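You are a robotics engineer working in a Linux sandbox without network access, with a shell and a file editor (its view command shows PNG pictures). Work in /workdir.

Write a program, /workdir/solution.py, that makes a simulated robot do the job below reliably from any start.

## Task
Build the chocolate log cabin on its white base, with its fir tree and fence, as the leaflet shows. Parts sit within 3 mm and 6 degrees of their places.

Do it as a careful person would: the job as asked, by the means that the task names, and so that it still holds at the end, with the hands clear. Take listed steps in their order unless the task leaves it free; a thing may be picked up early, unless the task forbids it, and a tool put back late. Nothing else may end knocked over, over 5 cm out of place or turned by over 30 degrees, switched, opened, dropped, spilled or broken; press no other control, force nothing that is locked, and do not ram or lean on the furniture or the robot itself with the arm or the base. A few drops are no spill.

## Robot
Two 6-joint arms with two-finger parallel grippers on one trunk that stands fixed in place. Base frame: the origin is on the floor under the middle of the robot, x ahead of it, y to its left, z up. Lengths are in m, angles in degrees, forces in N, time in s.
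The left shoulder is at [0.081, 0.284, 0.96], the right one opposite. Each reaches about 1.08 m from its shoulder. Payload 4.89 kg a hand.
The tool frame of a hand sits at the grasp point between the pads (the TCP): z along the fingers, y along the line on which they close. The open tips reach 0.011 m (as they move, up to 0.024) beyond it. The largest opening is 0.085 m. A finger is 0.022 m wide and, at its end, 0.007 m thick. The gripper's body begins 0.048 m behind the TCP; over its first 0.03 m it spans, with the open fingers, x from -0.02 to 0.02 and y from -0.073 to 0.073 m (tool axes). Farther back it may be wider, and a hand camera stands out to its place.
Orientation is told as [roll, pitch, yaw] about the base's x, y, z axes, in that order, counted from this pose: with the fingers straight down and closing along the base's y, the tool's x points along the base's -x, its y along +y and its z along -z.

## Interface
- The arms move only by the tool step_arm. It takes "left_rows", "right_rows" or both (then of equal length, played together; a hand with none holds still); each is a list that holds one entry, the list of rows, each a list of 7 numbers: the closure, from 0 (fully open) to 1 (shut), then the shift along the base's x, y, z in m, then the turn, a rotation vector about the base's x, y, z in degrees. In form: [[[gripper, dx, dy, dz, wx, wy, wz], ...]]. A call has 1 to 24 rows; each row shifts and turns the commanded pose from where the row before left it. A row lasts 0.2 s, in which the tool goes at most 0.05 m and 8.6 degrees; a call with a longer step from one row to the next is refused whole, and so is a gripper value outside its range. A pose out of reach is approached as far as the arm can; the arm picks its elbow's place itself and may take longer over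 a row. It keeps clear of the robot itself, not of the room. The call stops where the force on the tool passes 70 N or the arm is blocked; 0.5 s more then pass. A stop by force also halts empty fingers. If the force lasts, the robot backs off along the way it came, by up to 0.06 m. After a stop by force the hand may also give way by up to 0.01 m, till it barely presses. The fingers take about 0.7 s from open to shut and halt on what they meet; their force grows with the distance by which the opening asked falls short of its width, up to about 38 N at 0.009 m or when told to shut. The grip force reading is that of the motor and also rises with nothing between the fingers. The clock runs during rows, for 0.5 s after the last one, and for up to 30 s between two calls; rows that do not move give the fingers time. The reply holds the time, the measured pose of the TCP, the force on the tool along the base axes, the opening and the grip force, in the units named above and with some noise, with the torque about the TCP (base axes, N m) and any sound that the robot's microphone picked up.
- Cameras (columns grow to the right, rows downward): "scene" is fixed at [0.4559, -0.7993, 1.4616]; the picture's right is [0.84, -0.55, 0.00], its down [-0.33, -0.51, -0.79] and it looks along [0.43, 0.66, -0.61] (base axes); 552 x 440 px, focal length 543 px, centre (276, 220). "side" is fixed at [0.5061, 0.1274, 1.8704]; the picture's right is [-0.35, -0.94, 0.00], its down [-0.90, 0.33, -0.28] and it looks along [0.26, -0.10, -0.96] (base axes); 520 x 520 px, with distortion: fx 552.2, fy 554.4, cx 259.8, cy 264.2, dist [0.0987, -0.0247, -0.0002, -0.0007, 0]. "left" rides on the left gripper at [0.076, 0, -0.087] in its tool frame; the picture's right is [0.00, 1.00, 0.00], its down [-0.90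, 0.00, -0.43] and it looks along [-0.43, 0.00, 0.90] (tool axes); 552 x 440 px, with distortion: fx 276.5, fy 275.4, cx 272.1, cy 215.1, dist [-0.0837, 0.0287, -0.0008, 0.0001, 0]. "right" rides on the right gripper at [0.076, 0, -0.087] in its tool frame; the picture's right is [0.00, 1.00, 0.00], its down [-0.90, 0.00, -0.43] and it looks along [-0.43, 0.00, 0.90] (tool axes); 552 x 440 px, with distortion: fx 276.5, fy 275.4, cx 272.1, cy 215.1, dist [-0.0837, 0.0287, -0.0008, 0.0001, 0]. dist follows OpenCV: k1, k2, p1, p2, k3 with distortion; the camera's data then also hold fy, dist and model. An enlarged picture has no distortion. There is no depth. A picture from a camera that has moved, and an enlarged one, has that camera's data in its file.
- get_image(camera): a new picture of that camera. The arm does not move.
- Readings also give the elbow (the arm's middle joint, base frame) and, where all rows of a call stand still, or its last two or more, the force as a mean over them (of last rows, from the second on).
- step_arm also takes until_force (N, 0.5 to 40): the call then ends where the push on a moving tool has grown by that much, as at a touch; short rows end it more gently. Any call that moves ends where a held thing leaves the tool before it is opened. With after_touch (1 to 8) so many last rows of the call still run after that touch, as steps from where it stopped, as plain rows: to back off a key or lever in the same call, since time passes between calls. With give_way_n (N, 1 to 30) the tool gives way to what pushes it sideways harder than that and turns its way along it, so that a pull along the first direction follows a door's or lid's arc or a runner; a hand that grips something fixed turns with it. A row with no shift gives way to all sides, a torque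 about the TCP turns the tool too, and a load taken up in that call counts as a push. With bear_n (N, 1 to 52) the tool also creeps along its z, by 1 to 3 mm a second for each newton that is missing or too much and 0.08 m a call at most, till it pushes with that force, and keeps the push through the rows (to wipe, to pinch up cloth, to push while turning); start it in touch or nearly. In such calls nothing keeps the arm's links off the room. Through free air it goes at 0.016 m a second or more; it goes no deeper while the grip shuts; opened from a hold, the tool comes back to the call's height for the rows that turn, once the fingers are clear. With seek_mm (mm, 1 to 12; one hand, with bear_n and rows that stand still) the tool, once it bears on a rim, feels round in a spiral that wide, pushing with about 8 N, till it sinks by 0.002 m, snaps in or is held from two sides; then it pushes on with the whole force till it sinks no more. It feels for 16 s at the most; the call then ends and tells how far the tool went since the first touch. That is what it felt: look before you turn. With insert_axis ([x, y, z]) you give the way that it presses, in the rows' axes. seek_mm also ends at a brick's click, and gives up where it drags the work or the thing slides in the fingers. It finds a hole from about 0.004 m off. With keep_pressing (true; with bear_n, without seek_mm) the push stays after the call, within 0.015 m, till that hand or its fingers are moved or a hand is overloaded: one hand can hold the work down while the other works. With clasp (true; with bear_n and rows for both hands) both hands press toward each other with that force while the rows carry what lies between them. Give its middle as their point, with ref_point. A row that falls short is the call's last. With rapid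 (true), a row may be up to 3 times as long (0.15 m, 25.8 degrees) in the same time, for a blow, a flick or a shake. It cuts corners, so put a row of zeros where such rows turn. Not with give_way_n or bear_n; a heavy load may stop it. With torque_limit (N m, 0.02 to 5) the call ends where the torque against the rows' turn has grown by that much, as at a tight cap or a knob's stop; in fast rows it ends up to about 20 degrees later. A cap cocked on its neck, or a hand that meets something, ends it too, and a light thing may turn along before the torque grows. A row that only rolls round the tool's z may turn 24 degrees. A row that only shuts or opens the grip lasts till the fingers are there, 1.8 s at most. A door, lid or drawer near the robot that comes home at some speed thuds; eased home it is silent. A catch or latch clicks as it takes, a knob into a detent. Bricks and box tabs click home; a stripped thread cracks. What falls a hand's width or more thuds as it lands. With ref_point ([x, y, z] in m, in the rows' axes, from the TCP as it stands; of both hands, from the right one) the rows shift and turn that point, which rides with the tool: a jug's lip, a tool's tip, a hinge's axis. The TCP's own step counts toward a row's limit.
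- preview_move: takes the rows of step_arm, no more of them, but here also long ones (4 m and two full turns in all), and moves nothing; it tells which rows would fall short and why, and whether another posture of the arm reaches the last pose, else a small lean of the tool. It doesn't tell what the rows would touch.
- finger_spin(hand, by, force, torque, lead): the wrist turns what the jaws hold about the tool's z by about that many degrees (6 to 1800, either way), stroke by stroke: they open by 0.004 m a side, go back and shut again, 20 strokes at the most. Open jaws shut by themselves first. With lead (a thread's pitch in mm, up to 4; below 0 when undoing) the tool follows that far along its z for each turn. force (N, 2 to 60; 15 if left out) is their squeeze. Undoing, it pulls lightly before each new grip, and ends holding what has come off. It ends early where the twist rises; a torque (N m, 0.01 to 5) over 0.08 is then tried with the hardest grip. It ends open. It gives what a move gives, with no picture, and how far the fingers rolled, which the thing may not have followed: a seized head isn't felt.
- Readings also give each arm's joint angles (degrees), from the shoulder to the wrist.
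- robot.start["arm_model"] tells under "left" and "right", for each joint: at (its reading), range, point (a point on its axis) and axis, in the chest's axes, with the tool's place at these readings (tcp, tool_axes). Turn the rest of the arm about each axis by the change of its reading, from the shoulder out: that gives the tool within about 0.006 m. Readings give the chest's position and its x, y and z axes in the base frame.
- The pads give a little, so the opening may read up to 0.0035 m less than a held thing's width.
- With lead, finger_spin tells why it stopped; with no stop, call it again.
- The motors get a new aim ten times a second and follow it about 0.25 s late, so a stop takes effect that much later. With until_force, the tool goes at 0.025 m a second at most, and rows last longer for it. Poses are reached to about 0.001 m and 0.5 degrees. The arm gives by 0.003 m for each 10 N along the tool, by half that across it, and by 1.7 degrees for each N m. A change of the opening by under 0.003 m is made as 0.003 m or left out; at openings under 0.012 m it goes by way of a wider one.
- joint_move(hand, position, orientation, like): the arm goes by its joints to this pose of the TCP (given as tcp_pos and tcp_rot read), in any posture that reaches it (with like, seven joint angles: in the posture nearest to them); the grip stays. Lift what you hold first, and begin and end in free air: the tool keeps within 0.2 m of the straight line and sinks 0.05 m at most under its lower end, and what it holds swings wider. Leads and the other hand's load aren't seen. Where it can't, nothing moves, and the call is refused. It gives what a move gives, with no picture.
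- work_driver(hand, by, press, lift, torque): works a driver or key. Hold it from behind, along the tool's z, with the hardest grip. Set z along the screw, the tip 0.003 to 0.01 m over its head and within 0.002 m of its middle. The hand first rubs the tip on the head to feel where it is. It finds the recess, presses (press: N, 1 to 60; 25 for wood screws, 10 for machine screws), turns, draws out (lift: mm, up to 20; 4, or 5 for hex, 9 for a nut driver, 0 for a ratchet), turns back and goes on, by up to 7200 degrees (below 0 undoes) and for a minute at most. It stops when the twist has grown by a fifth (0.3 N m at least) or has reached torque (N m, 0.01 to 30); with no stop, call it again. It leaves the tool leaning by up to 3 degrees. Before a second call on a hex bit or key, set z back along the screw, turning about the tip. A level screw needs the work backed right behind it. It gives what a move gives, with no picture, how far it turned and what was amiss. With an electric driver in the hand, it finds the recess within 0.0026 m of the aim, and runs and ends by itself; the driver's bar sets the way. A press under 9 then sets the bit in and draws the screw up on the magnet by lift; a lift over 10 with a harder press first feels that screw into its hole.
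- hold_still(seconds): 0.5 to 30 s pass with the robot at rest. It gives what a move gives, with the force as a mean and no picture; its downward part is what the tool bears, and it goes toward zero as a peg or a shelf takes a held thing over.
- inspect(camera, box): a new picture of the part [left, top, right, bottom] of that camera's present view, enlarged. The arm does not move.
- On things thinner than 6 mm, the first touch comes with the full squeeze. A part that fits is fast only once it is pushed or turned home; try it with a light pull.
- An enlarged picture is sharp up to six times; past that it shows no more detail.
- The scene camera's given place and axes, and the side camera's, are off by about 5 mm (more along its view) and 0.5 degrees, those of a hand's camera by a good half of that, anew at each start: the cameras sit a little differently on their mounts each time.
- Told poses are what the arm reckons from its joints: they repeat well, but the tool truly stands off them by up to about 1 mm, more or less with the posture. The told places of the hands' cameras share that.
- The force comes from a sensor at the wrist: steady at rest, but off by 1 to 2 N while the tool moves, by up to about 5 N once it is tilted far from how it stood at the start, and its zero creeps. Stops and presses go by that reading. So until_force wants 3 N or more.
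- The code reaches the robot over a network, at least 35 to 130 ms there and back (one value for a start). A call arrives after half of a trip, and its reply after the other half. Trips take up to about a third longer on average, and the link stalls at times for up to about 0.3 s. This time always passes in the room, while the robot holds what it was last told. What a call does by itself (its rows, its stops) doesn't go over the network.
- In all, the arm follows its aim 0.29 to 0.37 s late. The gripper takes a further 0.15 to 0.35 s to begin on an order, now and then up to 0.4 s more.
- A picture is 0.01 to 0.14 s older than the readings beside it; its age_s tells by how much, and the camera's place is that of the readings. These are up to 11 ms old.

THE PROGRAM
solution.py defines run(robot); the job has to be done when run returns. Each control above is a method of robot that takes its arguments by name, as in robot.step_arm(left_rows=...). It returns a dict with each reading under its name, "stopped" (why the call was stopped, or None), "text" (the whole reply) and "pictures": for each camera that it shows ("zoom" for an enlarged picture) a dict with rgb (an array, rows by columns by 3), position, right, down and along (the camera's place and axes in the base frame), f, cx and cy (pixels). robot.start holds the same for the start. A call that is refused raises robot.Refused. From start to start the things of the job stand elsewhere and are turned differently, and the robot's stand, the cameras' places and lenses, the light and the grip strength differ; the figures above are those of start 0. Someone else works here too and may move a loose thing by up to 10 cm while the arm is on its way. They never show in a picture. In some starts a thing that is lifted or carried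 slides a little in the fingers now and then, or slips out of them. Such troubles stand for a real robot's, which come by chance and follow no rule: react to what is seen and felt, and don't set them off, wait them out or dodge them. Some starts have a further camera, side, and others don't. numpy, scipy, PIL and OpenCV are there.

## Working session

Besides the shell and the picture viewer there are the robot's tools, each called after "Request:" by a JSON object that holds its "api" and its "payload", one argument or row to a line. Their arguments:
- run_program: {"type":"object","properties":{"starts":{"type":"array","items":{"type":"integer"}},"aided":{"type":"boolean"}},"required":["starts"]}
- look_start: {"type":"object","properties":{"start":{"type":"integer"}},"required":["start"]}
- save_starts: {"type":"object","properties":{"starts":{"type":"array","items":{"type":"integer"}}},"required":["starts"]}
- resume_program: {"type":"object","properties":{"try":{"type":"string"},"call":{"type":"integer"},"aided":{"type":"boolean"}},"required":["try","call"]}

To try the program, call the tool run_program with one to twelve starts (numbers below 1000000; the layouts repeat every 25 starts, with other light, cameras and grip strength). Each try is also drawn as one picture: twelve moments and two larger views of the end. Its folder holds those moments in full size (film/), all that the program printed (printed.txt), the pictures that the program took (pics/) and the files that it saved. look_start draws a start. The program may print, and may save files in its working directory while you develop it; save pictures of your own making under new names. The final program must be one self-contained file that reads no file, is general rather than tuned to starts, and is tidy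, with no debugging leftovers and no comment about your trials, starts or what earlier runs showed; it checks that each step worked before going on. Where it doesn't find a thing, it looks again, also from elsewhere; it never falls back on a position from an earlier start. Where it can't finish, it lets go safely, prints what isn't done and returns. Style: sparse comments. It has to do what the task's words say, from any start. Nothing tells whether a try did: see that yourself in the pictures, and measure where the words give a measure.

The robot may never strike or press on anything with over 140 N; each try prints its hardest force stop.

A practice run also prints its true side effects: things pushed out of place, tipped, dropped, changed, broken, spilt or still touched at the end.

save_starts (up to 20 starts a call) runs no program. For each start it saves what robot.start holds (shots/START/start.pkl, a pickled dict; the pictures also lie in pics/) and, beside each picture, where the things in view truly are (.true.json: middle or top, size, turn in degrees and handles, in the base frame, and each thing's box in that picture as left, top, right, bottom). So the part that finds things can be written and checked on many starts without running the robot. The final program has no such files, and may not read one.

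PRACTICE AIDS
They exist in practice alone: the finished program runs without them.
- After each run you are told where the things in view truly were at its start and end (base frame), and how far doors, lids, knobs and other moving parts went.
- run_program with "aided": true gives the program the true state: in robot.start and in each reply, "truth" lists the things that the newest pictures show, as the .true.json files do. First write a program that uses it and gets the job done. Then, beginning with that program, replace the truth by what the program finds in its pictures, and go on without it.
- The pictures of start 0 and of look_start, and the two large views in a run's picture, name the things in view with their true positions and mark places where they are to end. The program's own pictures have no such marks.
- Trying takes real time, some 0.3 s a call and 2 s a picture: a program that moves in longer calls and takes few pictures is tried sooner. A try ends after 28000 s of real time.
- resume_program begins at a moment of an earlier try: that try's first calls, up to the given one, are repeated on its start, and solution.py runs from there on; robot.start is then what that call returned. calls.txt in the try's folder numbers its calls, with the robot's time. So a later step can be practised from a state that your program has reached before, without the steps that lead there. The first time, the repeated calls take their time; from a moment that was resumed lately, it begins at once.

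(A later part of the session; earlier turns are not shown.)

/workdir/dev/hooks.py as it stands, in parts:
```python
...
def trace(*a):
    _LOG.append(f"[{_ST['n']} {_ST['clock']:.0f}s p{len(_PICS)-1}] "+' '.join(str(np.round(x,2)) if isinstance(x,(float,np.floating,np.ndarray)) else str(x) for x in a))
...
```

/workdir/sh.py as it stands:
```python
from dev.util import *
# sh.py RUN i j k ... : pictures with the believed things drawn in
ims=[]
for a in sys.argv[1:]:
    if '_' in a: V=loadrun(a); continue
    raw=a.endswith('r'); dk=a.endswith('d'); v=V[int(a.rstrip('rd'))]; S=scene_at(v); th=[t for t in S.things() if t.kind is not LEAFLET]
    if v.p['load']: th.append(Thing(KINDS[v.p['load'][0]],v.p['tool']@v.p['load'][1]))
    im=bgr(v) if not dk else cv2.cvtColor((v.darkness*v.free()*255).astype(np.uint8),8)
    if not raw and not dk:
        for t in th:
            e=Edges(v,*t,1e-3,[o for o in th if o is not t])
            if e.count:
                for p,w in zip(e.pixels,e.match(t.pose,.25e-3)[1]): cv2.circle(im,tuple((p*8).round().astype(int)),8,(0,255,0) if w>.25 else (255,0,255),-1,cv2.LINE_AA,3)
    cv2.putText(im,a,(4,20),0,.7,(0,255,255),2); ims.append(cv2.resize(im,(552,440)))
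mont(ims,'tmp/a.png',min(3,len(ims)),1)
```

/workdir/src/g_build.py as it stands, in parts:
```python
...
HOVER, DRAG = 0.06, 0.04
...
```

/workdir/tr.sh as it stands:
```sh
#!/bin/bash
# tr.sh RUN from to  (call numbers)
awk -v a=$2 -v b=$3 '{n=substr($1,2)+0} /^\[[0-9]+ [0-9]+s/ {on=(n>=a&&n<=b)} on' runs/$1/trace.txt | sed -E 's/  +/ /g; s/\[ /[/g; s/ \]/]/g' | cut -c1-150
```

View /workdir/tmp/a.png

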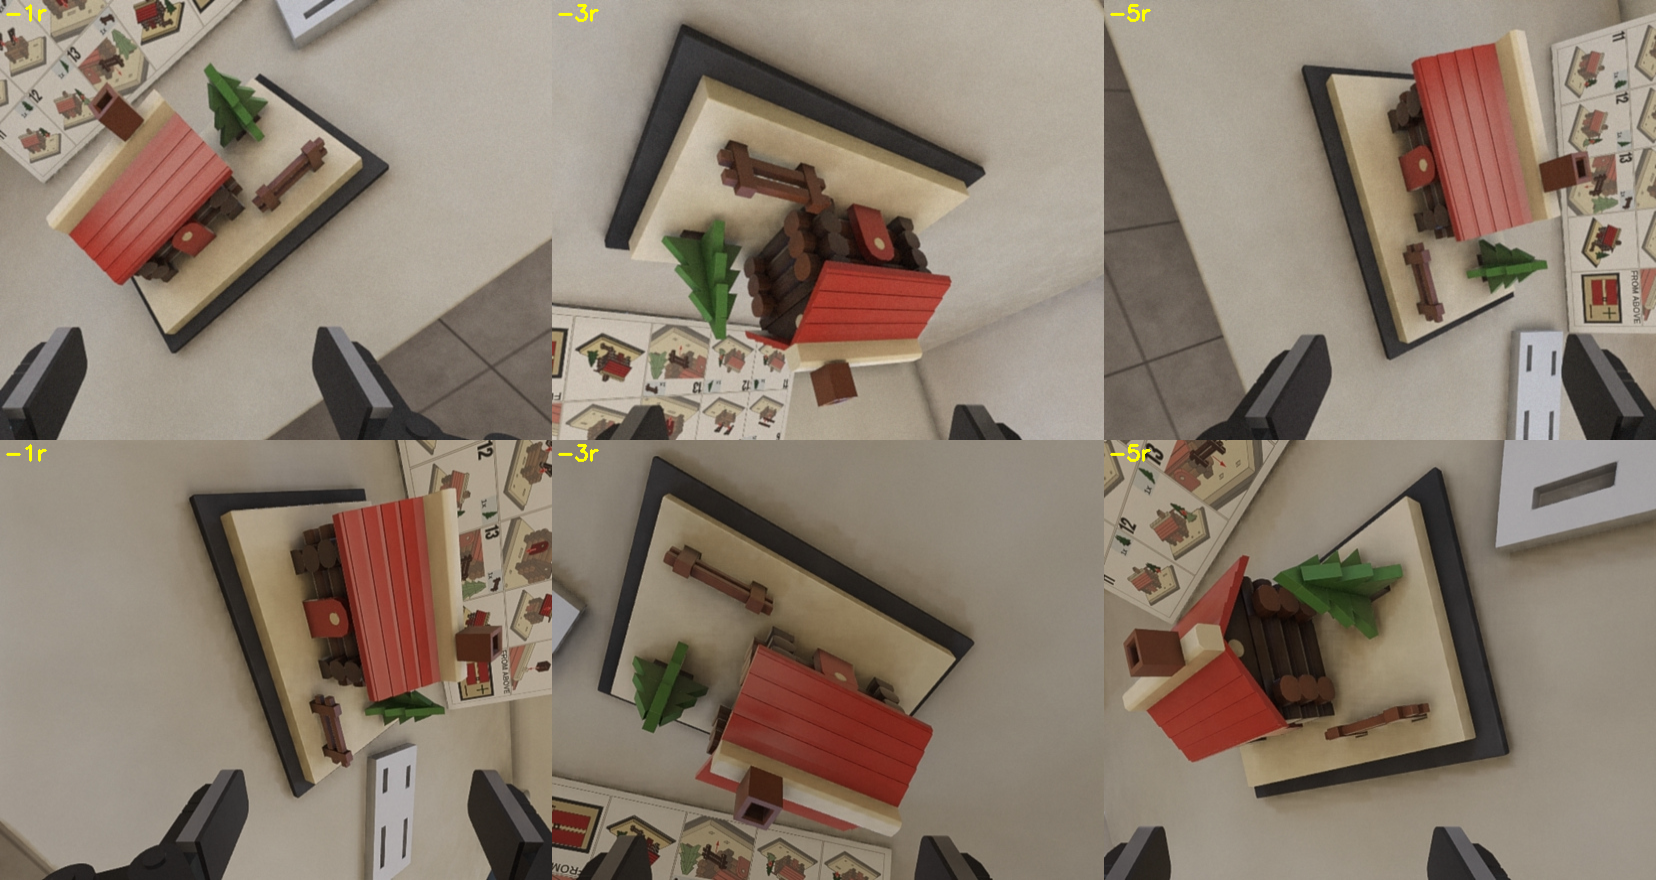

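Request:
{"api": "run_program", "payload": {
  "starts": [9,17,1,2,4,0,20,23],
  "aided": true
}}

```text
start 9: the program ran to its end; ended at 1349 s after 799 calls; force stops 0; side effects: none; picture: runs/013_start9/film.png
truly, at the start (base frame, m): showpiece base middle [0.845, -0.007, 0.76], turned 135.0 degrees; long chocolate log middle [0.66, 0.068, 0.749], turned 94.0 degrees; long chocolate log middle [0.759, 0.241, 0.749], turned -88.0 degrees; short chocolate log middle [1.028, 0.458, 0.749], turned -127.0 degrees; short chocolate log middle [0.857, 0.401, 0.749], turned -108.0 degrees; long chocolate log middle [0.683, 0.374, 0.749], turned -91.0 degrees; long chocolate log middle [0.829, 0.253, 0.749], turned -99.0 degrees; short chocolate log middle [0.749, 0.435, 0.749], turned -85.0 degrees; short chocolate log middle [0.642, 0.402, 0.749], turned 93.0 degrees; long chocolate log middle [0.908, 0.267, 0.749], turned -112.0 degrees; long chocolate log middle [1.04, 0.225, 0.749], turned 178.0 degrees; chocolate gable middle [0.656, 0.222, 0.763], turned -109.0 degrees; chocolate gable middle [1.052, 0.347, 0.763], turned 2.0 degrees; chocolate roof middle [0.705, -0.252, 0.772], turned -96.0 degrees; chocolate chimney middle [0.725, -0.353, 0.753], turned -79.0 degrees; chocolate door piece middle [0.848, -0.224, 0.773], turned -81.0 degrees
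truly, at the end (base frame, m): showpiece base middle [0.819, -0.019, 0.76], turned 135.0 degrees; long chocolate log middle [0.852, -0.03, 0.779], turned 135.0 degrees; long chocolate log middle [0.807, -0.075, 0.779], turned -45.0 degrees; short chocolate log middle [0.798, -0.021, 0.806], turned -135.0 degrees; short chocolate log middle [0.798, -0.02, 0.788], turned -135.0 degrees; long chocolate log middle [0.807, -0.076, 0.797], turned 135.0 degrees; long chocolate log middle [0.852, -0.03, 0.797], turned 136.0 degrees; short chocolate log middle [0.862, -0.084, 0.806], turned -135.0 degrees; short chocolate log middle [0.862, -0.084, 0.788], turned 46.0 degrees; long chocolate log middle [0.852, -0.03, 0.815], turned 135.0 degrees; long chocolate log middle [0.807, -0.075, 0.815], turned 135.0 degrees; chocolate gable middle [0.861, -0.084, 0.838], turned 45.0 degrees; chocolate gable middle [0.798, -0.021, 0.838], turned 45.0 degrees; chocolate roof middle [0.829, -0.052, 0.857], turned 135.0 degrees; chocolate chimney middle [0.804, -0.027, 0.891], turned -45.0 degrees; chocolate door piece middle [0.863, -0.019, 0.786], turned 137.0 degrees
Not finished: no arm can bring the door to its place. Not in place: 1 x door.

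start 17: the program ran to its end; ended at 245 s after 169 calls; force stops 0; side effects: none; picture: runs/013_start17/film.png
truly, at the start (base frame, m): showpiece base middle [0.788, -0.176, 0.76], turned -22.0 degrees; long chocolate log middle [0.739, -0.006, 0.749], turned 171.0 degrees; long chocolate log middle [0.642, 0.195, 0.749], turned 85.0 degrees; short chocolate log middle [0.743, 0.124, 0.749], turned 118.0 degrees; short chocolate log middle [0.713, 0.277, 0.749], turned -119.0 degrees; long chocolate log middle [0.827, 0.131, 0.749], turned -84.0 degrees; long chocolate log middle [0.921, -0.007, 0.749], turned 176.0 degrees; short chocolate log middle [0.8, 0.264, 0.749], turned -87.0 degrees; short chocolate log middle [0.945, 0.299, 0.749], turned -105.0 degrees; long chocolate log middle [0.889, 0.144, 0.749], turned -107.0 degrees; long chocolate log middle [1.017, 0.169, 0.749], turned -127.0 degrees; chocolate gable middle [1.035, 0.291, 0.763], turned 33.0 degrees; chocolate gable middle [0.759, 0.407, 0.763], turned 83.0 degrees; chocolate roof middle [0.786, -0.434, 0.772], turned -101.0 degrees; chocolate chimney middle [0.814, -0.644, 0.753], turned -27.0 degrees; chocolate door piece middle [0.933, -0.386, 0.773], turned -91.0 degrees
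truly, at the end (base frame, m): showpiece base middle [0.788, -0.176, 0.76], turned -22.0 degrees; long chocolate log middle [0.739, -0.006, 0.749], turned 171.0 degrees; long chocolate log middle [0.642, 0.195, 0.749], turned 85.0 degrees; short chocolate log middle [0.743, 0.124, 0.749], turned 118.0 degrees; short chocolate log middle [0.713, 0.277, 0.749], turned -119.0 degrees; long chocolate log middle [0.827, 0.131, 0.749], turned -84.0 degrees; long chocolate log middle [0.921, -0.007, 0.749], turned 176.0 degrees; short chocolate log middle [0.8, 0.264, 0.749], turned -87.0 degrees; short chocolate log middle [0.945, 0.299, 0.749], turned -105.0 degrees; long chocolate log middle [0.889, 0.144, 0.749], turned -107.0 degrees; long chocolate log middle [1.017, 0.169, 0.749], turned -127.0 degrees; chocolate gable middle [1.035, 0.291, 0.763], turned 33.0 degrees; chocolate gable middle [0.759, 0.407, 0.763], turned 83.0 degrees; chocolate roof middle [0.786, -0.434, 0.772], turned -101.0 degrees; chocolate chimney middle [0.814, -0.644, 0.753], turned -27.0 degrees; chocolate door piece middle [0.933, -0.386, 0.773], turned -91.0 degrees
Not finished: the base was not found. Not in place: 6 x long log, 4 x short log, 2 x gable, 1 x door, 1 x roof, 1 x chimney, 1 x lower tree half, 1 x upper tree half, 1 x fence.

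start 1: the program ran to its end; ended at 1185 s after 645 calls; force stops 0; side effects: none; picture: runs/013_start1/film.png
truly, at the start (base frame, m): showpiece base middle [0.852, -0.076, 0.76], turned -8.0 degrees; long chocolate log middle [0.646, 0.053, 0.749], turned 99.0 degrees; long chocolate log middle [0.698, 0.204, 0.749], turned -96.0 degrees; short chocolate log middle [0.64, 0.311, 0.749], turned -72.0 degrees; short chocolate log middle [0.698, 0.351, 0.749], turned -92.0 degrees; long chocolate log middle [0.754, 0.138, 0.749], turned -100.0 degrees; long chocolate log middle [0.903, 0.41, 0.749], turned -84.0 degrees; short chocolate log middle [0.768, 0.319, 0.749], turned -83.0 degrees; short chocolate log middle [0.82, 0.317, 0.749], turned -80.0 degrees; long chocolate log middle [0.86, 0.148, 0.749], turned 107.0 degrees; long chocolate log middle [0.934, 0.145, 0.749], turned 97.0 degrees; chocolate gable middle [0.977, 0.445, 0.763], turned 107.0 degrees; chocolate gable middle [1.013, 0.318, 0.763], turned -55.0 degrees; chocolate roof middle [0.707, -0.306, 0.772], turned -171.0 degrees; chocolate chimney middle [0.902, -0.457, 0.753], turned -173.0 degrees; chocolate door piece middle [0.851, -0.241, 0.773], turned -83.0 degrees
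truly, at the end (base frame, m): showpiece base middle [0.852, -0.076, 0.76], turned -8.0 degrees; long chocolate log middle [0.817, -0.087, 0.779], turned -9.0 degrees; long chocolate log middle [0.816, -0.087, 0.797], turned 171.0 degrees; short chocolate log middle [0.866, -0.062, 0.788], turned -99.0 degrees; short chocolate log middle [0.775, -0.049, 0.806], turned -99.0 degrees; long chocolate log middle [0.827, -0.024, 0.779], turned -8.0 degrees; long chocolate log middle [0.814, -0.088, 0.815], turned -9.0 degrees; short chocolate log middle [0.777, -0.049, 0.788], turned 81.0 degrees; short chocolate log middle [0.864, -0.063, 0.806], turned -99.0 degrees; long chocolate log middle [0.825, -0.024, 0.797], turned 171.0 degrees; long chocolate log middle [0.824, -0.024, 0.815], turned 171.0 degrees; chocolate gable middle [0.774, -0.049, 0.838], turned 81.0 degrees; chocolate gable middle [0.863, -0.064, 0.838], turned -99.0 degrees; chocolate roof middle [0.818, -0.056, 0.857], turned -10.0 degrees; chocolate chimney middle [0.853, -0.063, 0.892], turned 170.0 degrees; chocolate door piece middle [0.816, -0.102, 0.785], turned -9.0 degrees
Not finished: no long log was found. Not in place: 6 x long log, 4 x short log, 2 x gable, 1 x door, 1 x roof, 1 x chimney, 1 x lower tree half, 1 x upper tree half, 1 x fence.

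start 2: the program ran to its end; ended at 856 s after 611 calls; force stops 0; side effects: none; picture: runs/013_start2/film.png
truly, at the start (base frame, m): showpiece base middle [0.817, -0.024, 0.76], turned -86.0 degrees; long chocolate log middle [0.651, 0.234, 0.749], turned -104.0 degrees; long chocolate log middle [0.75, 0.195, 0.749], turned -82.0 degrees; short chocolate log middle [0.838, 0.413, 0.749], turned -135.0 degrees; short chocolate log middle [0.651, 0.385, 0.749], turned -85.0 degrees; long chocolate log middle [0.8, 0.217, 0.749], turned -85.0 degrees; long chocolate log middle [0.869, 0.209, 0.749], turned 91.0 degrees; short chocolate log middle [0.697, 0.488, 0.749], turned 174.0 degrees; short chocolate log middle [1.085, 0.36, 0.749], turned 49.0 degrees; long chocolate log middle [0.947, -0.034, 0.749], turned 85.0 degrees; long chocolate log middle [0.967, 0.183, 0.749], turned -106.0 degrees; chocolate gable middle [0.966, 0.519, 0.763], turned -40.0 degrees; chocolate gable middle [0.906, 0.4, 0.763], turned -90.0 degrees; chocolate roof middle [0.725, -0.319, 0.772], turned 66.0 degrees; chocolate chimney middle [0.655, -0.46, 0.753], turned -10.0 degrees; chocolate door piece middle [0.853, -0.26, 0.773], turned -77.0 degrees
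truly, at the end (base frame, m): showpiece base middle [0.817, -0.024, 0.76], turned -86.0 degrees; long chocolate log middle [0.863, 0.011, 0.779], turned -86.0 degrees; long chocolate log middle [0.799, 0.006, 0.779], turned 95.0 degrees; short chocolate log middle [0.827, 0.053, 0.806], turned -175.0 degrees; short chocolate log middle [0.835, -0.036, 0.788], turned 4.0 degrees; long chocolate log middle [0.799, 0.007, 0.797], turned -85.0 degrees; long chocolate log middle [0.863, 0.012, 0.797], turned 95.0 degrees; short chocolate log middle [0.827, 0.054, 0.788], turned -175.0 degrees; short chocolate log middle [0.834, -0.036, 0.806], turned 5.0 degrees; long chocolate log middle [0.799, 0.006, 0.815], turned 94.0 degrees; long chocolate log middle [0.863, 0.011, 0.815], turned 94.0 degrees; chocolate gable middle [0.834, -0.035, 0.838], turned 4.0 degrees; chocolate gable middle [0.827, 0.054, 0.838], turned -176.0 degrees; chocolate roof middle [0.83, 0.01, 0.857], turned -86.0 degrees; chocolate chimney middle [0.833, -0.026, 0.891], turned -86.0 degrees; chocolate door piece middle [0.784, 0.006, 0.786], turned -86.0 degrees
Not finished: the lower tree half could not be put down. Not in place: 1 x lower tree half, 1 x upper tree half, 1 x fence.

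start 4: the program ran to its end; ended at 806 s after 507 calls; force stops 0; side effects: none; picture: runs/013_start4/film.png
truly, at the start (base frame, m): showpiece base middle [0.808, -0.15, 0.76], turned -90.0 degrees; long chocolate log middle [0.71, 0.065, 0.749], turned 88.0 degrees; long chocolate log middle [0.651, -0.089, 0.749], turned -103.0 degrees; short chocolate log middle [0.697, 0.227, 0.749], turned 40.0 degrees; short chocolate log middle [0.77, 0.347, 0.749], turned -5.0 degrees; long chocolate log middle [0.965, 0.206, 0.749], turned -138.0 degrees; long chocolate log middle [0.787, 0.082, 0.749], turned 49.0 degrees; short chocolate log middle [0.781, 0.251, 0.749], turned -92.0 degrees; short chocolate log middle [0.839, 0.237, 0.749], turned -75.0 degrees; long chocolate log middle [0.881, 0.104, 0.749], turned -88.0 degrees; long chocolate log middle [0.968, 0.038, 0.749], turned 98.0 degrees; chocolate gable middle [0.952, 0.353, 0.763], turned 10.0 degrees; chocolate gable middle [1.082, 0.223, 0.763], turned 148.0 degrees; chocolate roof middle [0.739, -0.401, 0.772], turned 107.0 degrees; chocolate chimney middle [0.911, -0.561, 0.753], turned -119.0 degrees; chocolate door piece middle [0.855, -0.354, 0.773], turned -83.0 degrees
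truly, at the end (base frame, m): showpiece base middle [0.808, -0.15, 0.76], turned -90.0 degrees; long chocolate log middle [0.855, -0.118, 0.779], turned 90.0 degrees; long chocolate log middle [0.792, -0.118, 0.779], turned 90.0 degrees; short chocolate log middle [0.824, -0.163, 0.788], turned 0.0 degrees; short chocolate log middle [0.824, -0.073, 0.788], turned -1.0 degrees; long chocolate log middle [0.791, -0.118, 0.815], turned 90.0 degrees; long chocolate log middle [0.792, -0.118, 0.797], turned 90.0 degrees; short chocolate log middle [0.823, -0.162, 0.806], turned -180.0 degrees; short chocolate log middle [0.823, -0.072, 0.806], turned 1.0 degrees; long chocolate log middle [0.856, -0.118, 0.797], turned -90.0 degrees; long chocolate log middle [0.855, -0.118, 0.815], turned 90.0 degrees; chocolate gable middle [0.824, -0.073, 0.838], turned 0.0 degrees; chocolate gable middle [0.824, -0.163, 0.838], turned -180.0 degrees; chocolate roof middle [0.824, -0.118, 0.857], turned -90.0 degrees; chocolate chimney middle [0.824, -0.154, 0.891], turned 180.0 degrees; chocolate door piece middle [0.777, -0.118, 0.786], turned -90.0 degrees

start 0: the program ran to its end; ended at 823 s after 534 calls; force stops 0; side effects: none; picture: runs/013_start0/film.png
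truly, at the start (base frame, m): showpiece base middle [0.848, -0.127, 0.76], turned 179.0 degrees; long chocolate log middle [0.672, -0.101, 0.749], turned 98.0 degrees; long chocolate log middle [0.727, 0.105, 0.749], turned 90.0 degrees; short chocolate log middle [0.673, 0.346, 0.749], turned 125.0 degrees; short chocolate log middle [0.751, 0.242, 0.749], turned 169.0 degrees; long chocolate log middle [0.774, 0.098, 0.749], turned -96.0 degrees; long chocolate log middle [0.839, 0.154, 0.749], turned -83.0 degrees; short chocolate log middle [0.911, 0.231, 0.749], turned 100.0 degrees; short chocolate log middle [0.78, 0.333, 0.749], turned -18.0 degrees; long chocolate log middle [0.656, 0.178, 0.749], turned 77.0 degrees; long chocolate log middle [0.95, 0.089, 0.749], turned -104.0 degrees; chocolate gable middle [0.889, 0.369, 0.763], turned 110.0 degrees; chocolate gable middle [0.98, 0.279, 0.763], turned -81.0 degrees; chocolate roof middle [0.756, -0.36, 0.772], turned 16.0 degrees; chocolate chimney middle [1.031, -0.458, 0.753], turned -112.0 degrees; chocolate door piece middle [0.873, -0.318, 0.773], turned -91.0 degrees
truly, at the end (base frame, m): showpiece base middle [0.848, -0.127, 0.76], turned 179.0 degrees; long chocolate log middle [0.88, -0.112, 0.779], turned -2.0 degrees; long chocolate log middle [0.881, -0.113, 0.797], turned -1.0 degrees; short chocolate log middle [0.836, -0.144, 0.806], turned -91.0 degrees; short chocolate log middle [0.925, -0.145, 0.788], turned -91.0 degrees; long chocolate log middle [0.879, -0.176, 0.797], turned 179.0 degrees; long chocolate log middle [0.88, -0.112, 0.815], turned -1.0 degrees; short chocolate log middle [0.926, -0.146, 0.806], turned -91.0 degrees; short chocolate log middle [0.835, -0.143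, 0.788], turned -91.0 degrees; long chocolate log middle [0.879, -0.176, 0.779], turned -2.0 degrees; long chocolate log middle [0.88, -0.176, 0.815], turned 179.0 degrees; chocolate gable middle [0.925, -0.145, 0.838], turned 89.0 degrees; chocolate gable middle [0.835, -0.143, 0.838], turned -91.0 degrees; chocolate roof middle [0.88, -0.144, 0.857], turned 179.0 degrees; chocolate chimney middle [0.844, -0.143, 0.891], turned -2.0 degrees; chocolate door piece middle [0.881, -0.096, 0.786], turned 178.0 degrees
Not finished: the lower tree half could not be put down. Not in place: 1 x lower tree half, 1 x upper tree half, 1 x fence.

start 20: the program ran to its end; ended at 1178 s after 691 calls; force stops 0; side effects: none; picture: runs/013_start20/film.png
truly, at the start (base frame, m): showpiece base middle [0.843, 0.064, 0.76], turned -84.0 degrees; long chocolate log middle [0.662, 0.227, 0.749], turned 78.0 degrees; long chocolate log middle [0.724, 0.292, 0.749], turned -78.0 degrees; short chocolate log middle [0.772, 0.497, 0.749], turned -89.0 degrees; short chocolate log middle [0.716, 0.484, 0.749], turned -100.0 degrees; long chocolate log middle [0.79, 0.297, 0.749], turned -86.0 degrees; long chocolate log middle [0.829, 0.295, 0.749], turned -91.0 degrees; short chocolate log middle [0.867, 0.541, 0.749], turned -172.0 degrees; short chocolate log middle [0.926, 0.394, 0.749], turned -174.0 degrees; long chocolate log middle [1.016, 0.301, 0.749], turned 111.0 degrees; long chocolate log middle [0.871, 0.299, 0.749], turned -81.0 degrees; chocolate gable middle [0.934, 0.311, 0.763], turned 89.0 degrees; chocolate gable middle [1.012, 0.548, 0.763], turned 26.0 degrees; chocolate roof middle [0.697, -0.312, 0.772], turned -175.0 degrees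; chocolate chimney middle [0.703, -0.171, 0.753], turned -73.0 degrees; chocolate door piece middle [0.861, -0.213, 0.773], turned -66.0 degrees
truly, at the end (base frame, m): showpiece base middle [0.843, 0.064, 0.76], turned -84.0 degrees; long chocolate log middle [0.824, 0.093, 0.779], turned 96.0 degrees; long chocolate log middle [0.887, 0.101, 0.779], turned 96.0 degrees; short chocolate log middle [0.85, 0.142, 0.806], turned -174.0 degrees; short chocolate log middle [0.86, 0.052, 0.806], turned -174.0 degrees; long chocolate log middle [0.824, 0.094, 0.815], turned -84.0 degrees; long chocolate log middle [0.887, 0.101, 0.815], turned -84.0 degrees; short chocolate log middle [0.86, 0.052, 0.788], turned -174.0 degrees; short chocolate log middle [0.851, 0.142, 0.788], turned -174.0 degrees; long chocolate log middle [0.887, 0.1, 0.797], turned 96.0 degrees; long chocolate log middle [0.824, 0.093, 0.797], turned -84.0 degrees; chocolate gable middle [0.85, 0.141, 0.838], turned 6.0 degrees; chocolate gable middle [0.861, 0.052, 0.838], turned 7.0 degrees; chocolate roof middle [0.856, 0.097, 0.857], turned -83.0 degrees; chocolate chimney middle [0.86, 0.061, 0.891], turned -84.0 degrees; chocolate door piece middle [0.808, 0.092, 0.786], turned -82.0 degrees

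start 23: the program ran to its end; ended at 941 s after 605 calls; force stops 0; side effects: none; picture: runs/013_start23/film.png
truly, at the start (base frame, m): showpiece base middle [0.847, -0.112, 0.76], turned 36.0 degrees; long chocolate log middle [0.653, 0.135, 0.749], turned -58.0 degrees; long chocolate log middle [0.731, 0.12, 0.749], turned -92.0 degrees; short chocolate log middle [0.668, 0.367, 0.749], turned -84.0 degrees; short chocolate log middle [0.769, 0.288, 0.749], turned -78.0 degrees; long chocolate log middle [0.775, 0.129, 0.749], turned -89.0 degrees; long chocolate log middle [0.82, 0.149, 0.749], turned -82.0 degrees; short chocolate log middle [0.923, 0.32, 0.749], turned -154.0 degrees; short chocolate log middle [0.828, 0.341, 0.749], turned -92.0 degrees; long chocolate log middle [0.953, 0.091, 0.749], turned 163.0 degrees; long chocolate log middle [0.955, 0.254, 0.749], turned 9.0 degrees; chocolate gable middle [0.953, 0.167, 0.763], turned -24.0 degrees; chocolate gable middle [1.088, 0.232, 0.763], turned -82.0 degrees; chocolate roof middle [0.728, -0.411, 0.772], turned 94.0 degrees; chocolate chimney middle [1.0, -0.356, 0.753], turned -91.0 degrees; chocolate door piece middle [0.847, -0.337, 0.773], turned -87.0 degrees
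truly, at the end (base frame, m): showpiece base middle [0.847, -0.112, 0.76], turned 36.0 degrees; long chocolate log middle [0.83, -0.144, 0.779], turned -144.0 degrees; long chocolate log middle [0.792, -0.092, 0.779], turned -144.0 degrees; short chocolate log middle [0.775, -0.144, 0.806], turned 126.0 degrees; short chocolate log middle [0.775, -0.145, 0.788], turned -54.0 degrees; long chocolate log middle [0.83, -0.144, 0.797], turned -144.0 degrees; long chocolate log middle [0.793, -0.092, 0.797], turned 36.0 degrees; short chocolate log middle [0.848, -0.092, 0.788], turned 126.0 degrees; short chocolate log middle [0.848, -0.091, 0.806], turned -54.0 degrees; long chocolate log middle [0.793, -0.091, 0.815], turned -144.0 degrees; long chocolate log middle [0.831, -0.143, 0.815], turned 37.0 degrees; chocolate gable middle [0.775, -0.144, 0.838], turned -54.0 degrees; chocolate gable middle [0.849, -0.091, 0.838], turned -54.0 degrees; chocolate roof middle [0.811, -0.118, 0.857], turned 36.0 degrees; chocolate chimney middle [0.841, -0.097, 0.891], turned -54.0 degrees; chocolate door piece middle [0.839, -0.156, 0.786], turned 36.0 degrees
```

```bash
cd /workdir && cat > ev.sh <<'E'
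#!/bin/bash
for r in "$@"; do echo == $r; grep -E "SETBACK|SLIP|NOT ARR|STOPPED|TEXT|SEARCH|study|DRAG|gone|Error|DROP" runs/$r/trace.txt | sed -E 's/  +/ /g; s/\[ /[/g; s/ \]/]/g' | cut -c1-130 | head -${N:-14}; done
E
chmod +x ev.sh; ./ev.sh 013_start{9,1,2,0,4,20,23}; ./tr.sh 013_start17 0 80 | head -36
```

```text
== 013_start9
[87 158s p31] DRAGGED [-30.97 -16.3 0.] [7.9 2.9 0.2]
[246 392s p80] SETBACK [748.52 434.81 748.32]
[258 410s p85] gone short log 0.01 [748.52 434.81 748.32]
[459 698s p143] study roof [70.33 68.84] [704.72 -251.67 771.72] [0. 0. 1.]
[588 878s p183] SEARCH ['door']
[611 914s p193] SETBACK [818.02 -18.18 760.52]
[627 957s p201] study door [44.42] [791.15 -81.48 786.92] [0.82 -0.55 -0.16]
[627 957s p201] SETBACK [791.1 -82.05 786.5]
[644 993s p209] study door [43.95] [802.58 -93.11 777.92] [-0.97 0.25 0.04]
[644 993s p209] SETBACK [803.89 -91.16 776.46]
[661 1031s p217] study door [44.39] [801.19 -94.38 782.61] [-0.99 -0.15 0.01]
[661 1031s p217] SETBACK [802.88 -90.72 778.76]
[678 1067s p225] study door [44.8] [790.75 -80.31 778.39] [0.93 -0.35 -0.1]
[678 1067s p225] SETBACK [789.76 -79.86 776.17]
== 013_start1
[327 458s p107] STOPPED stopped in row 4 (left hand): the held thing left the tool; the commanded pose is now the measured one
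[328 459s p107] SLIPPED [1008.24 286.63 850.24] 4.0 0.2
[328 459s p107] SETBACK [1008.24 286.63 850.24]
[346 489s p115] study gable [65.53] [1014.93 322.46 762.31] [-0. -0. 1.]
[398 563s p132] study roof [65.36 63.18] [707.18 -306.49 772.44] [0. -0. 1.]
[457 648s p149] NOT ARRIVED True [-5.54 -1.34 -2.83 -0.32 -0.88 0.32] [12.7 -1.9 4.3]
[480 673s p157] SETBACK [932.35 -54.87 795.96]
[492 693s p162] SEARCH ['chimney', 'lower tree half']
[515 754s p172] SETBACK [852.95 -77.03 758.43]
[525 794s p177] SEARCH ['long log', 'short log', 'gable', 'door', 'roof', 'chimney', 'lower tree half']
[547 849s p187] SETBACK [851.78 -77.06 759.43]
[557 896s p192] SEARCH ['long log', 'short log', 'gable', 'door', 'chimney', 'lower tree half']
[579 951s p202] SETBACK [852.05 -77.68 759.29]
[589 998s p207] SEARCH ['long log', 'short log', 'door', 'chimney', 'lower tree half']
== 013_start2
[322 474s p101] STOPPED stopped in row 13 (left hand): the held thing left the tool; the commanded pose is now the measured one
[323 475s p101] SLIPPED [849.68 114. 840.87] 10.4 0.1
[323 475s p101] SETBACK [849.68 114. 840.87]
[341 513s p109] study long log [68.3 59.53 64.42 57.45 55.91 60.26] [833.83 191.51 749.21] [-0. 0.06 -1.]
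[443 656s p140] study roof [67.65 69.14] [724.3 -319.23 772.07] [-0. 0. 1.]
== 013_start0
[432 668s p133] study roof [57.82 56.11] [756.54 -360.47 772.58] [0. -0. 1.]
[501 778s p154] NOT ARRIVED True [0.07 0.13 -4.27 0.24 0.28 -0.24] [0.3 0.3 8.7]
[508 788s p156] NOT ARRIVED True [0.59 -0.24 -5.47 0.03 -0.02 -0.18] [-2.2 0.4 12.5]
[510 792s p156] NOT ARRIVED True [-0.22 0.07 -5.09 -0.09 -0.12 0.22] [-1.7 0. 9.6]
[522 806s p160] NOT ARRIVED True [1.93 -0.36 -6.7 0.08 0.62 0.1] [-0.3 -0.1 10.4]
[524 808s p160] NOT ARRIVED True [1.17 -0.15 -6.17 0.13 0.13 -0.4] [0.2 -1.3 8.7]
[526 811s p160] NOT ARRIVED True [0.63 -0.18 -5.39 -0.19 -0.18 0.13] [-0.4 -0.2 7.6]
[528 813s p160] NOT ARRIVED True [1.18 0.09 -4.82 -0.09 -0.28 0.13] [0.9 0. 7.8]
== 013_start4
[73 133s p30] STOPPED stopped in row 4 (right hand): the held thing left the tool; the commanded pose is now the measured one
[74 134s p30] SLIPPED [792.34 -118.72 808.57] 10.3 0.0
[74 134s p30] SETBACK [792.34 -118.72 808.57]
[292 459s p100] SETBACK [855.63 -118.01 815.48]
[384 613s p129] study roof [64.96 63.03] [739.15 -401.56 772.36] [0. 0. 1.]
== 013_start20
[109 191s p42] SETBACK [773.45 495.6 749.29]
[121 210s p47] gone short log 0.46 [717.56 482.7 749.25]
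[121 210s p47] gone short log -0.13 [773.45 495.6 749.29]
[121 210s p47] SEARCH ['short log']
[148 256s p58] SETBACK [716.8 482.96 749.13]
[160 276s p63] gone short log 0.45 [716.8 482.96 749.13]
[160 276s p63] SEARCH ['short log']
[188 342s p76] study short log [46.36 38.91 34.87 39.22 42.74 39.91] [717.02 482.9 748.71] [0. 0. 1.]
[192 351s p77] SETBACK [716.75 482.96 748.48]
[204 370s p82] gone short log 0.44 [716.75 482.96 748.48]
[204 370s p82] SEARCH ['short log']
[232 436s p95] study short log [47.48 40.61 35.3 38.15 43.19 40.41] [716.83 482.83 748.59] [-0. -0.02 1.]
[323 564s p124] SETBACK [716.68 482.94 748.74]
[335 584s p129] gone short log 0.44 [716.68 482.94 748.74]
== 013_start23
[288 433s p94] SETBACK [846.49 -111.48 761.11]
[300 455s p99] SEARCH ['long log']
[323 482s p109] SETBACK [846.34 -111.46 761.03]
[333 505s p114] SEARCH ['long log']
[362 570s p127] study long log [54.17 46.65 49.57 48. 49.14 57.69] [953.16 91.15 749.12] [0. 0. -1.]
[480 741s p162] study roof [60.73 59.05] [727.63 -410.48 773.15] [-0. -0. 1.]
[22 24s p9] fixture 0.47 [782.05 -181.93 740.53 -0.47 0.25 -21.69]
[22 24s p9] fixture 0.27 [1008.94 -134.01 740. 0. 0.07 0.93]
[41 58s p18] base scores [0.34 0.31 0.5 0.65 0.48 0.38 0.3]
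[64 85s p28] fixture 0.49 [781.98 -181.67 741.07 -0.33 0.38 -21.65]
[64 85s p28] fixture 0.42 [999.89 -131.19 740.84 0.01 -0.19 0.24]
```

```bash
cd /workdir && ./tr.sh 013_start0 478 530 | cut -c1-140; ./tr.sh 013_start1 442 500 | cut -c1-140;  ./tr.sh 013_start2 488 540 | cut -c1-140
```

```text
[478 744s p147] fixture 0.84 465 [0.03 0.04 0.11 0. 0.01 0.01]
[478 744s p147] sits 14 [0.58 0.59 1. 0.41 0.4] 108 [-0.33 -0.25 0.56 0.14 -0.04 -0.51]
[478 744s p147] MOVE lower tree half right 5.0 0 0.0 [926.45 -328.33 783.25] to [771.71 -159.67 772.58] [0. 0. 1.] 0.0 7.85
[481 751s p148] refit 0.8 [0.62 0.97] [0.21 -1.25 0.46 0.06 -0.08 -0.58]
[482 754s p148] down [0.28 -0.14 0.13 0.07 -0.19 -0.06] [1.3 0.7 -0.5]
[483 754s p149] refit 0.77 [0.65 0.89] [-0.13 0.02 0.45 0.04 -0.01 0.01]
[488 760s p149] shut 0.25 37.4 [1.4 0.7 -0.3] [-0.49 -0. -0.42 0. -0.2 -0.]
[490 762s p150] load [0.62 0.62 0.62 0.62] 84 [-0.36 0.04 0.41 -0.08 0.25 0.04] 8.1 37.8
[492 767s p151] load [0.35 0.36 0.37 0.37] 83 [0.54 0.42 -0.97 0.08 0.1 0.29] 8.1 37.8
[493 767s p152] fixture 0.71 827 [-0.03 -0.36 -0.07 -0.01 0.03 -0.02]
[497 773s p153] load [0.24 0.26 0.26 0.26] 88 [0.97 -0.12 -1.68 0.44 -1.27 -0.17] 8.1 37.9
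[498 773s p154] fixture 0.71 828 [-0.24 0.15 -0.13 -0.02 0.03 -0.01]
[501 778s p154] NOT ARRIVED True [0.07 0.13 -4.27 0.24 0.28 -0.24] [0.3 0.3 8.7]
[504 782s p155] load [0.35 0.36 0.34 0.36] 92 [0.45 0.04 -1.78 0.28 -1.39 -0.05] 8.1 37.7
[505 782s p156] fixture 0.72 766 [0.28 -0.1 -0.01 -0.02 0.03 0.]
[508 788s p156] NOT ARRIVED True [0.59 -0.24 -5.47 0.03 -0.02 -0.18] [-2.2 0.4 12.5]
[510 792s p156] NOT ARRIVED True [-0.22 0.07 -5.09 -0.09 -0.12 0.22] [-1.7 0. 9.6]
[513 799s p157] load [0.34 0.33 0.32 0.33] 92 [0.36 -0.06 -1.54 0.01 -0.95 -0.05] 8.1 37.8
[514 799s p158] fixture 0.66 339 [0.71 0.18 1.24 0.01 -0.02 0.06]
[518 802s p159] load [0.39 0.34 0.36 0.34] 94 [-0.06 -0.09 -2.85 0.27 -3.01 -0.15] 8.1 37.8
[519 802s p160] fixture 0.69 338 [0.03 -0.68 0.19 0.01 -0.01 0.23]
[522 806s p160] NOT ARRIVED True [1.93 -0.36 -6.7 0.08 0.62 0.1] [-0.3 -0.1 10.4]
[524 808s p160] NOT ARRIVED True [1.17 -0.15 -6.17 0.13 0.13 -0.4] [0.2 -1.3 8.7]
[526 811s p160] NOT ARRIVED True [0.63 -0.18 -5.39 -0.19 -0.18 0.13] [-0.4 -0.2 7.6]
[528 813s p160] NOT ARRIVED True [1.18 0.09 -4.82 -0.09 -0.28 0.13] [0.9 0. 7.8]
[444 625s p146] fixture 0.85 573 [0.19 -0.55 0.18 0.01 0. -0.16]
[444 625s p146] sits 14 [0.64 0.64 0.99 0.9 0.21] 141 [0.14 0.85 0.45 -0.03 -0.01 0.27]
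[444 625s p146] MOVE lower tree half right 8.95 0 0.0 [903.68 -246.25 782.15] to [932.29 -54.93 771.83] [0. 0. 1.] 9.0 7.85
[447 631s p147] refit 0.81 [0.64 0.99] [-1.54 -0.07 0.67 -0.14 -0.14 -0.28]
[448 634s p147] down [-0.18 0.15 0.6 0.09 0.06 -0.16] [-0.1 0.5 0.4]
[449 634s p148] refit 0.76 [0.6 0.91] [0.07 0.17 0.62 0.02 -0.04 0.1]
[452 638s p148] shut 0.15 20.0 [0. 0.5 0.2] [-0.03 0. -0.31 0. 0.02 0.]
[455 641s p149] load [0.34 0.34 0.34 0.34] 70 [0.69 0.11 -0.24 -0.26 0.63 0.12] 8.0 20.1
[457 648s p149] NOT ARRIVED True [-5.54 -1.34 -2.83 -0.32 -0.88 0.32] [12.7 -1.9 4.3]
[460 652s p150] load [0.02 0.02 0.02 0.05] 60 [-2.97 0. -2.13 -0.02 1.67 0.01] 8.0 20.0
[461 652s p151] fixture 0.8 126 [-0.16 0.44 -0.03 -0. 0. -0.01]
[465 658s p152] load [0.04 0.06 0.06 0.06] 72 [0.51 0.05 -0.56 -0.1 0.93 0.06] 8.0 19.9
[466 658s p153] fixture 0.71 163 [-0.14 0.26 -0.03 -0. 0.01 -0.11]
[470 664s p154] load [0.09 0.13 0.14 0.13] 72 [0.54 -0.08 1.57 0.05 -2.68 -0.06] 8.0 19.7
[471 664s p155] fixture 0.66 165 [-0.16 -0.02 -0.03 -0. 0.01 -0.03]
[475 668s p155] above [0.21 -0.12 8.43 0.02 0.29 0.22] [1.5 1.3 3.4]
[476 669s p155] touch [0.08 0.02 -3.69 0.02 -0.01 0.12] [0.2 0. 0.5]
[480 673s p157] fixture 0.66 425 [0.52 -0.6 -0.03 -0. 0.01 0.14]
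[480 673s p157] sits 15 [0.21 0.23 0.62 0.52 0.42] 64 [-0.5 0.49 0.08 0.97 -0.37 -0.07]
[480 673s p157] SETBACK [932.35 -54.87 795.96]
[492 693s p162] fixture 0.54 2442 [-0.12 -0. -0.07 -0.13 0.15 0.12]
[492 693s p162] sits 15 [0.09 0.15 0.52 1.97 6.47] 887 [1.73 -0.87 -1.77 -2.92 -2.35 5.28]
[492 693s p162] sits 14 [0.18 0.44 0.84 5.63 1.84] 793 [-4.94 -2.69 -0.15 -0.97 -0.04 -1.56]
[492 693s p162] sits 12 [0.39 0.42 0.83 0.73 0.29] 228 [0.12 -0.66 1.07 0.2 0.04 0.6]
[492 693s p162] SEARCH ['chimney', 'lower tree half']
[488 718s p155] refit 0.84 [0.69 0.98] [-1.2 0.64 0.47 -0.09 0.01 0.45]
[489 721s p155] down [0.3 -0.11 -0.01 0.31 0.18 -0.09] [-0.2 -0.3 0.6]
[490 721s p156] refit 0.83 [0.72 0.93] [-0.17 0.14 0.04 -0.03 -0.1 -0.02]
[492 724s p156] shut 0.05 20.7 [-0.1 -0.4 1.1] [0.06 -0. -0.16 0. 0.27 -0.]
[494 726s p157] load [0.42 0.43 0.43 0.34] 66 [-3.04 0.04 2.25 -0.25 -2.17 0.08] 7.9 20.4
[497 734s p158] load [0.43 0.49 0.47 0.49] 66 [-1.29 0.04 -0.05 -0.08 2. 0.03] 7.9 20.1
[498 734s p159] fixture 0.72 775 [-0.4 -0.05 0.08 -0.01 0.02 0.02]
[502 740s p160] load [0.46 0.46 0.46 0.46] 68 [0.59 0.04 1.12 -0.12 -0.12 0.05] 7.9 20.9
[503 740s p161] fixture 0.73 794 [0.03 -0.14 -0.01 -0.01 0.02 -0.]
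[507 746s p162] load [0.46 0.47 0.46 0.46] 70 [0.32 -0. 0.59 0.01 0.82 0.01] 7.9 21.1
[508 746s p163] fixture 0.74 795 [-0.24 0.17 -0.29 -0.01 0.03 0.]
[512 752s p164] load [0.54 0.54 0.54 0.54] 70 [0.21 -0.03 0.86 -0.1 -0.18 0.] 7.9 21.0
[513 752s p165] fixture 0.73 811 [0.28 -0.12 0.15 -0.01 0.02 0.03]
[517 758s p166] load [0.51 0.51 0.5 0.51] 69 [0.47 -0. 0.54 -0.09 1.57 0.02] 7.9 20.9
[518 758s p167] fixture 0.71 807 [-0.23 0.01 0.01 -0.01 0.02 -0.01]
[522 764s p168] load [0.38 0.38 0.38 0.38] 67 [0.1 -0.01 -1.59 -0.09 0.45 0.02] 7.9 21.0
[523 764s p169] fixture 0.69 822 [0.21 -0.03 0.08 -0.02 0.02 -0.01]
[528 775s p170] load [0.45 0.48 0.49 0.47] 72 [0.81 -0.04 2.3 0.22 -2.72 -0.06] 7.9 20.5
[529 775s p171] fixture 0.63 341 [0.16 0.17 1.06 0.01 -0.01 -0.01]
[533 779s p172] load [0.49 0.48 0.49 0.48] 68 [-1.6 -0. 1.65 0.37 0.01 -0.06] 7.9 20.9
[534 779s p173] fixture 0.64 347 [0.31 0.08 0.07 0.01 -0.01 -0.]
[538 783s p174] load [0.56 0.56 0.56 0.56] 62 [-0.52 -0.01 0.41 0.37 -0.21 -0.06] 7.9 20.9
[539 783s p175] fixture 0.63 330 [-0.28 0.06 0.05 0.01 -0.01 0.02]
```

```bash
cd /workdir && python sh.py 013_start0 150 153 154 013_start1 149 150 151 013_start2 157 160 161
```

```text
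(no output)
```

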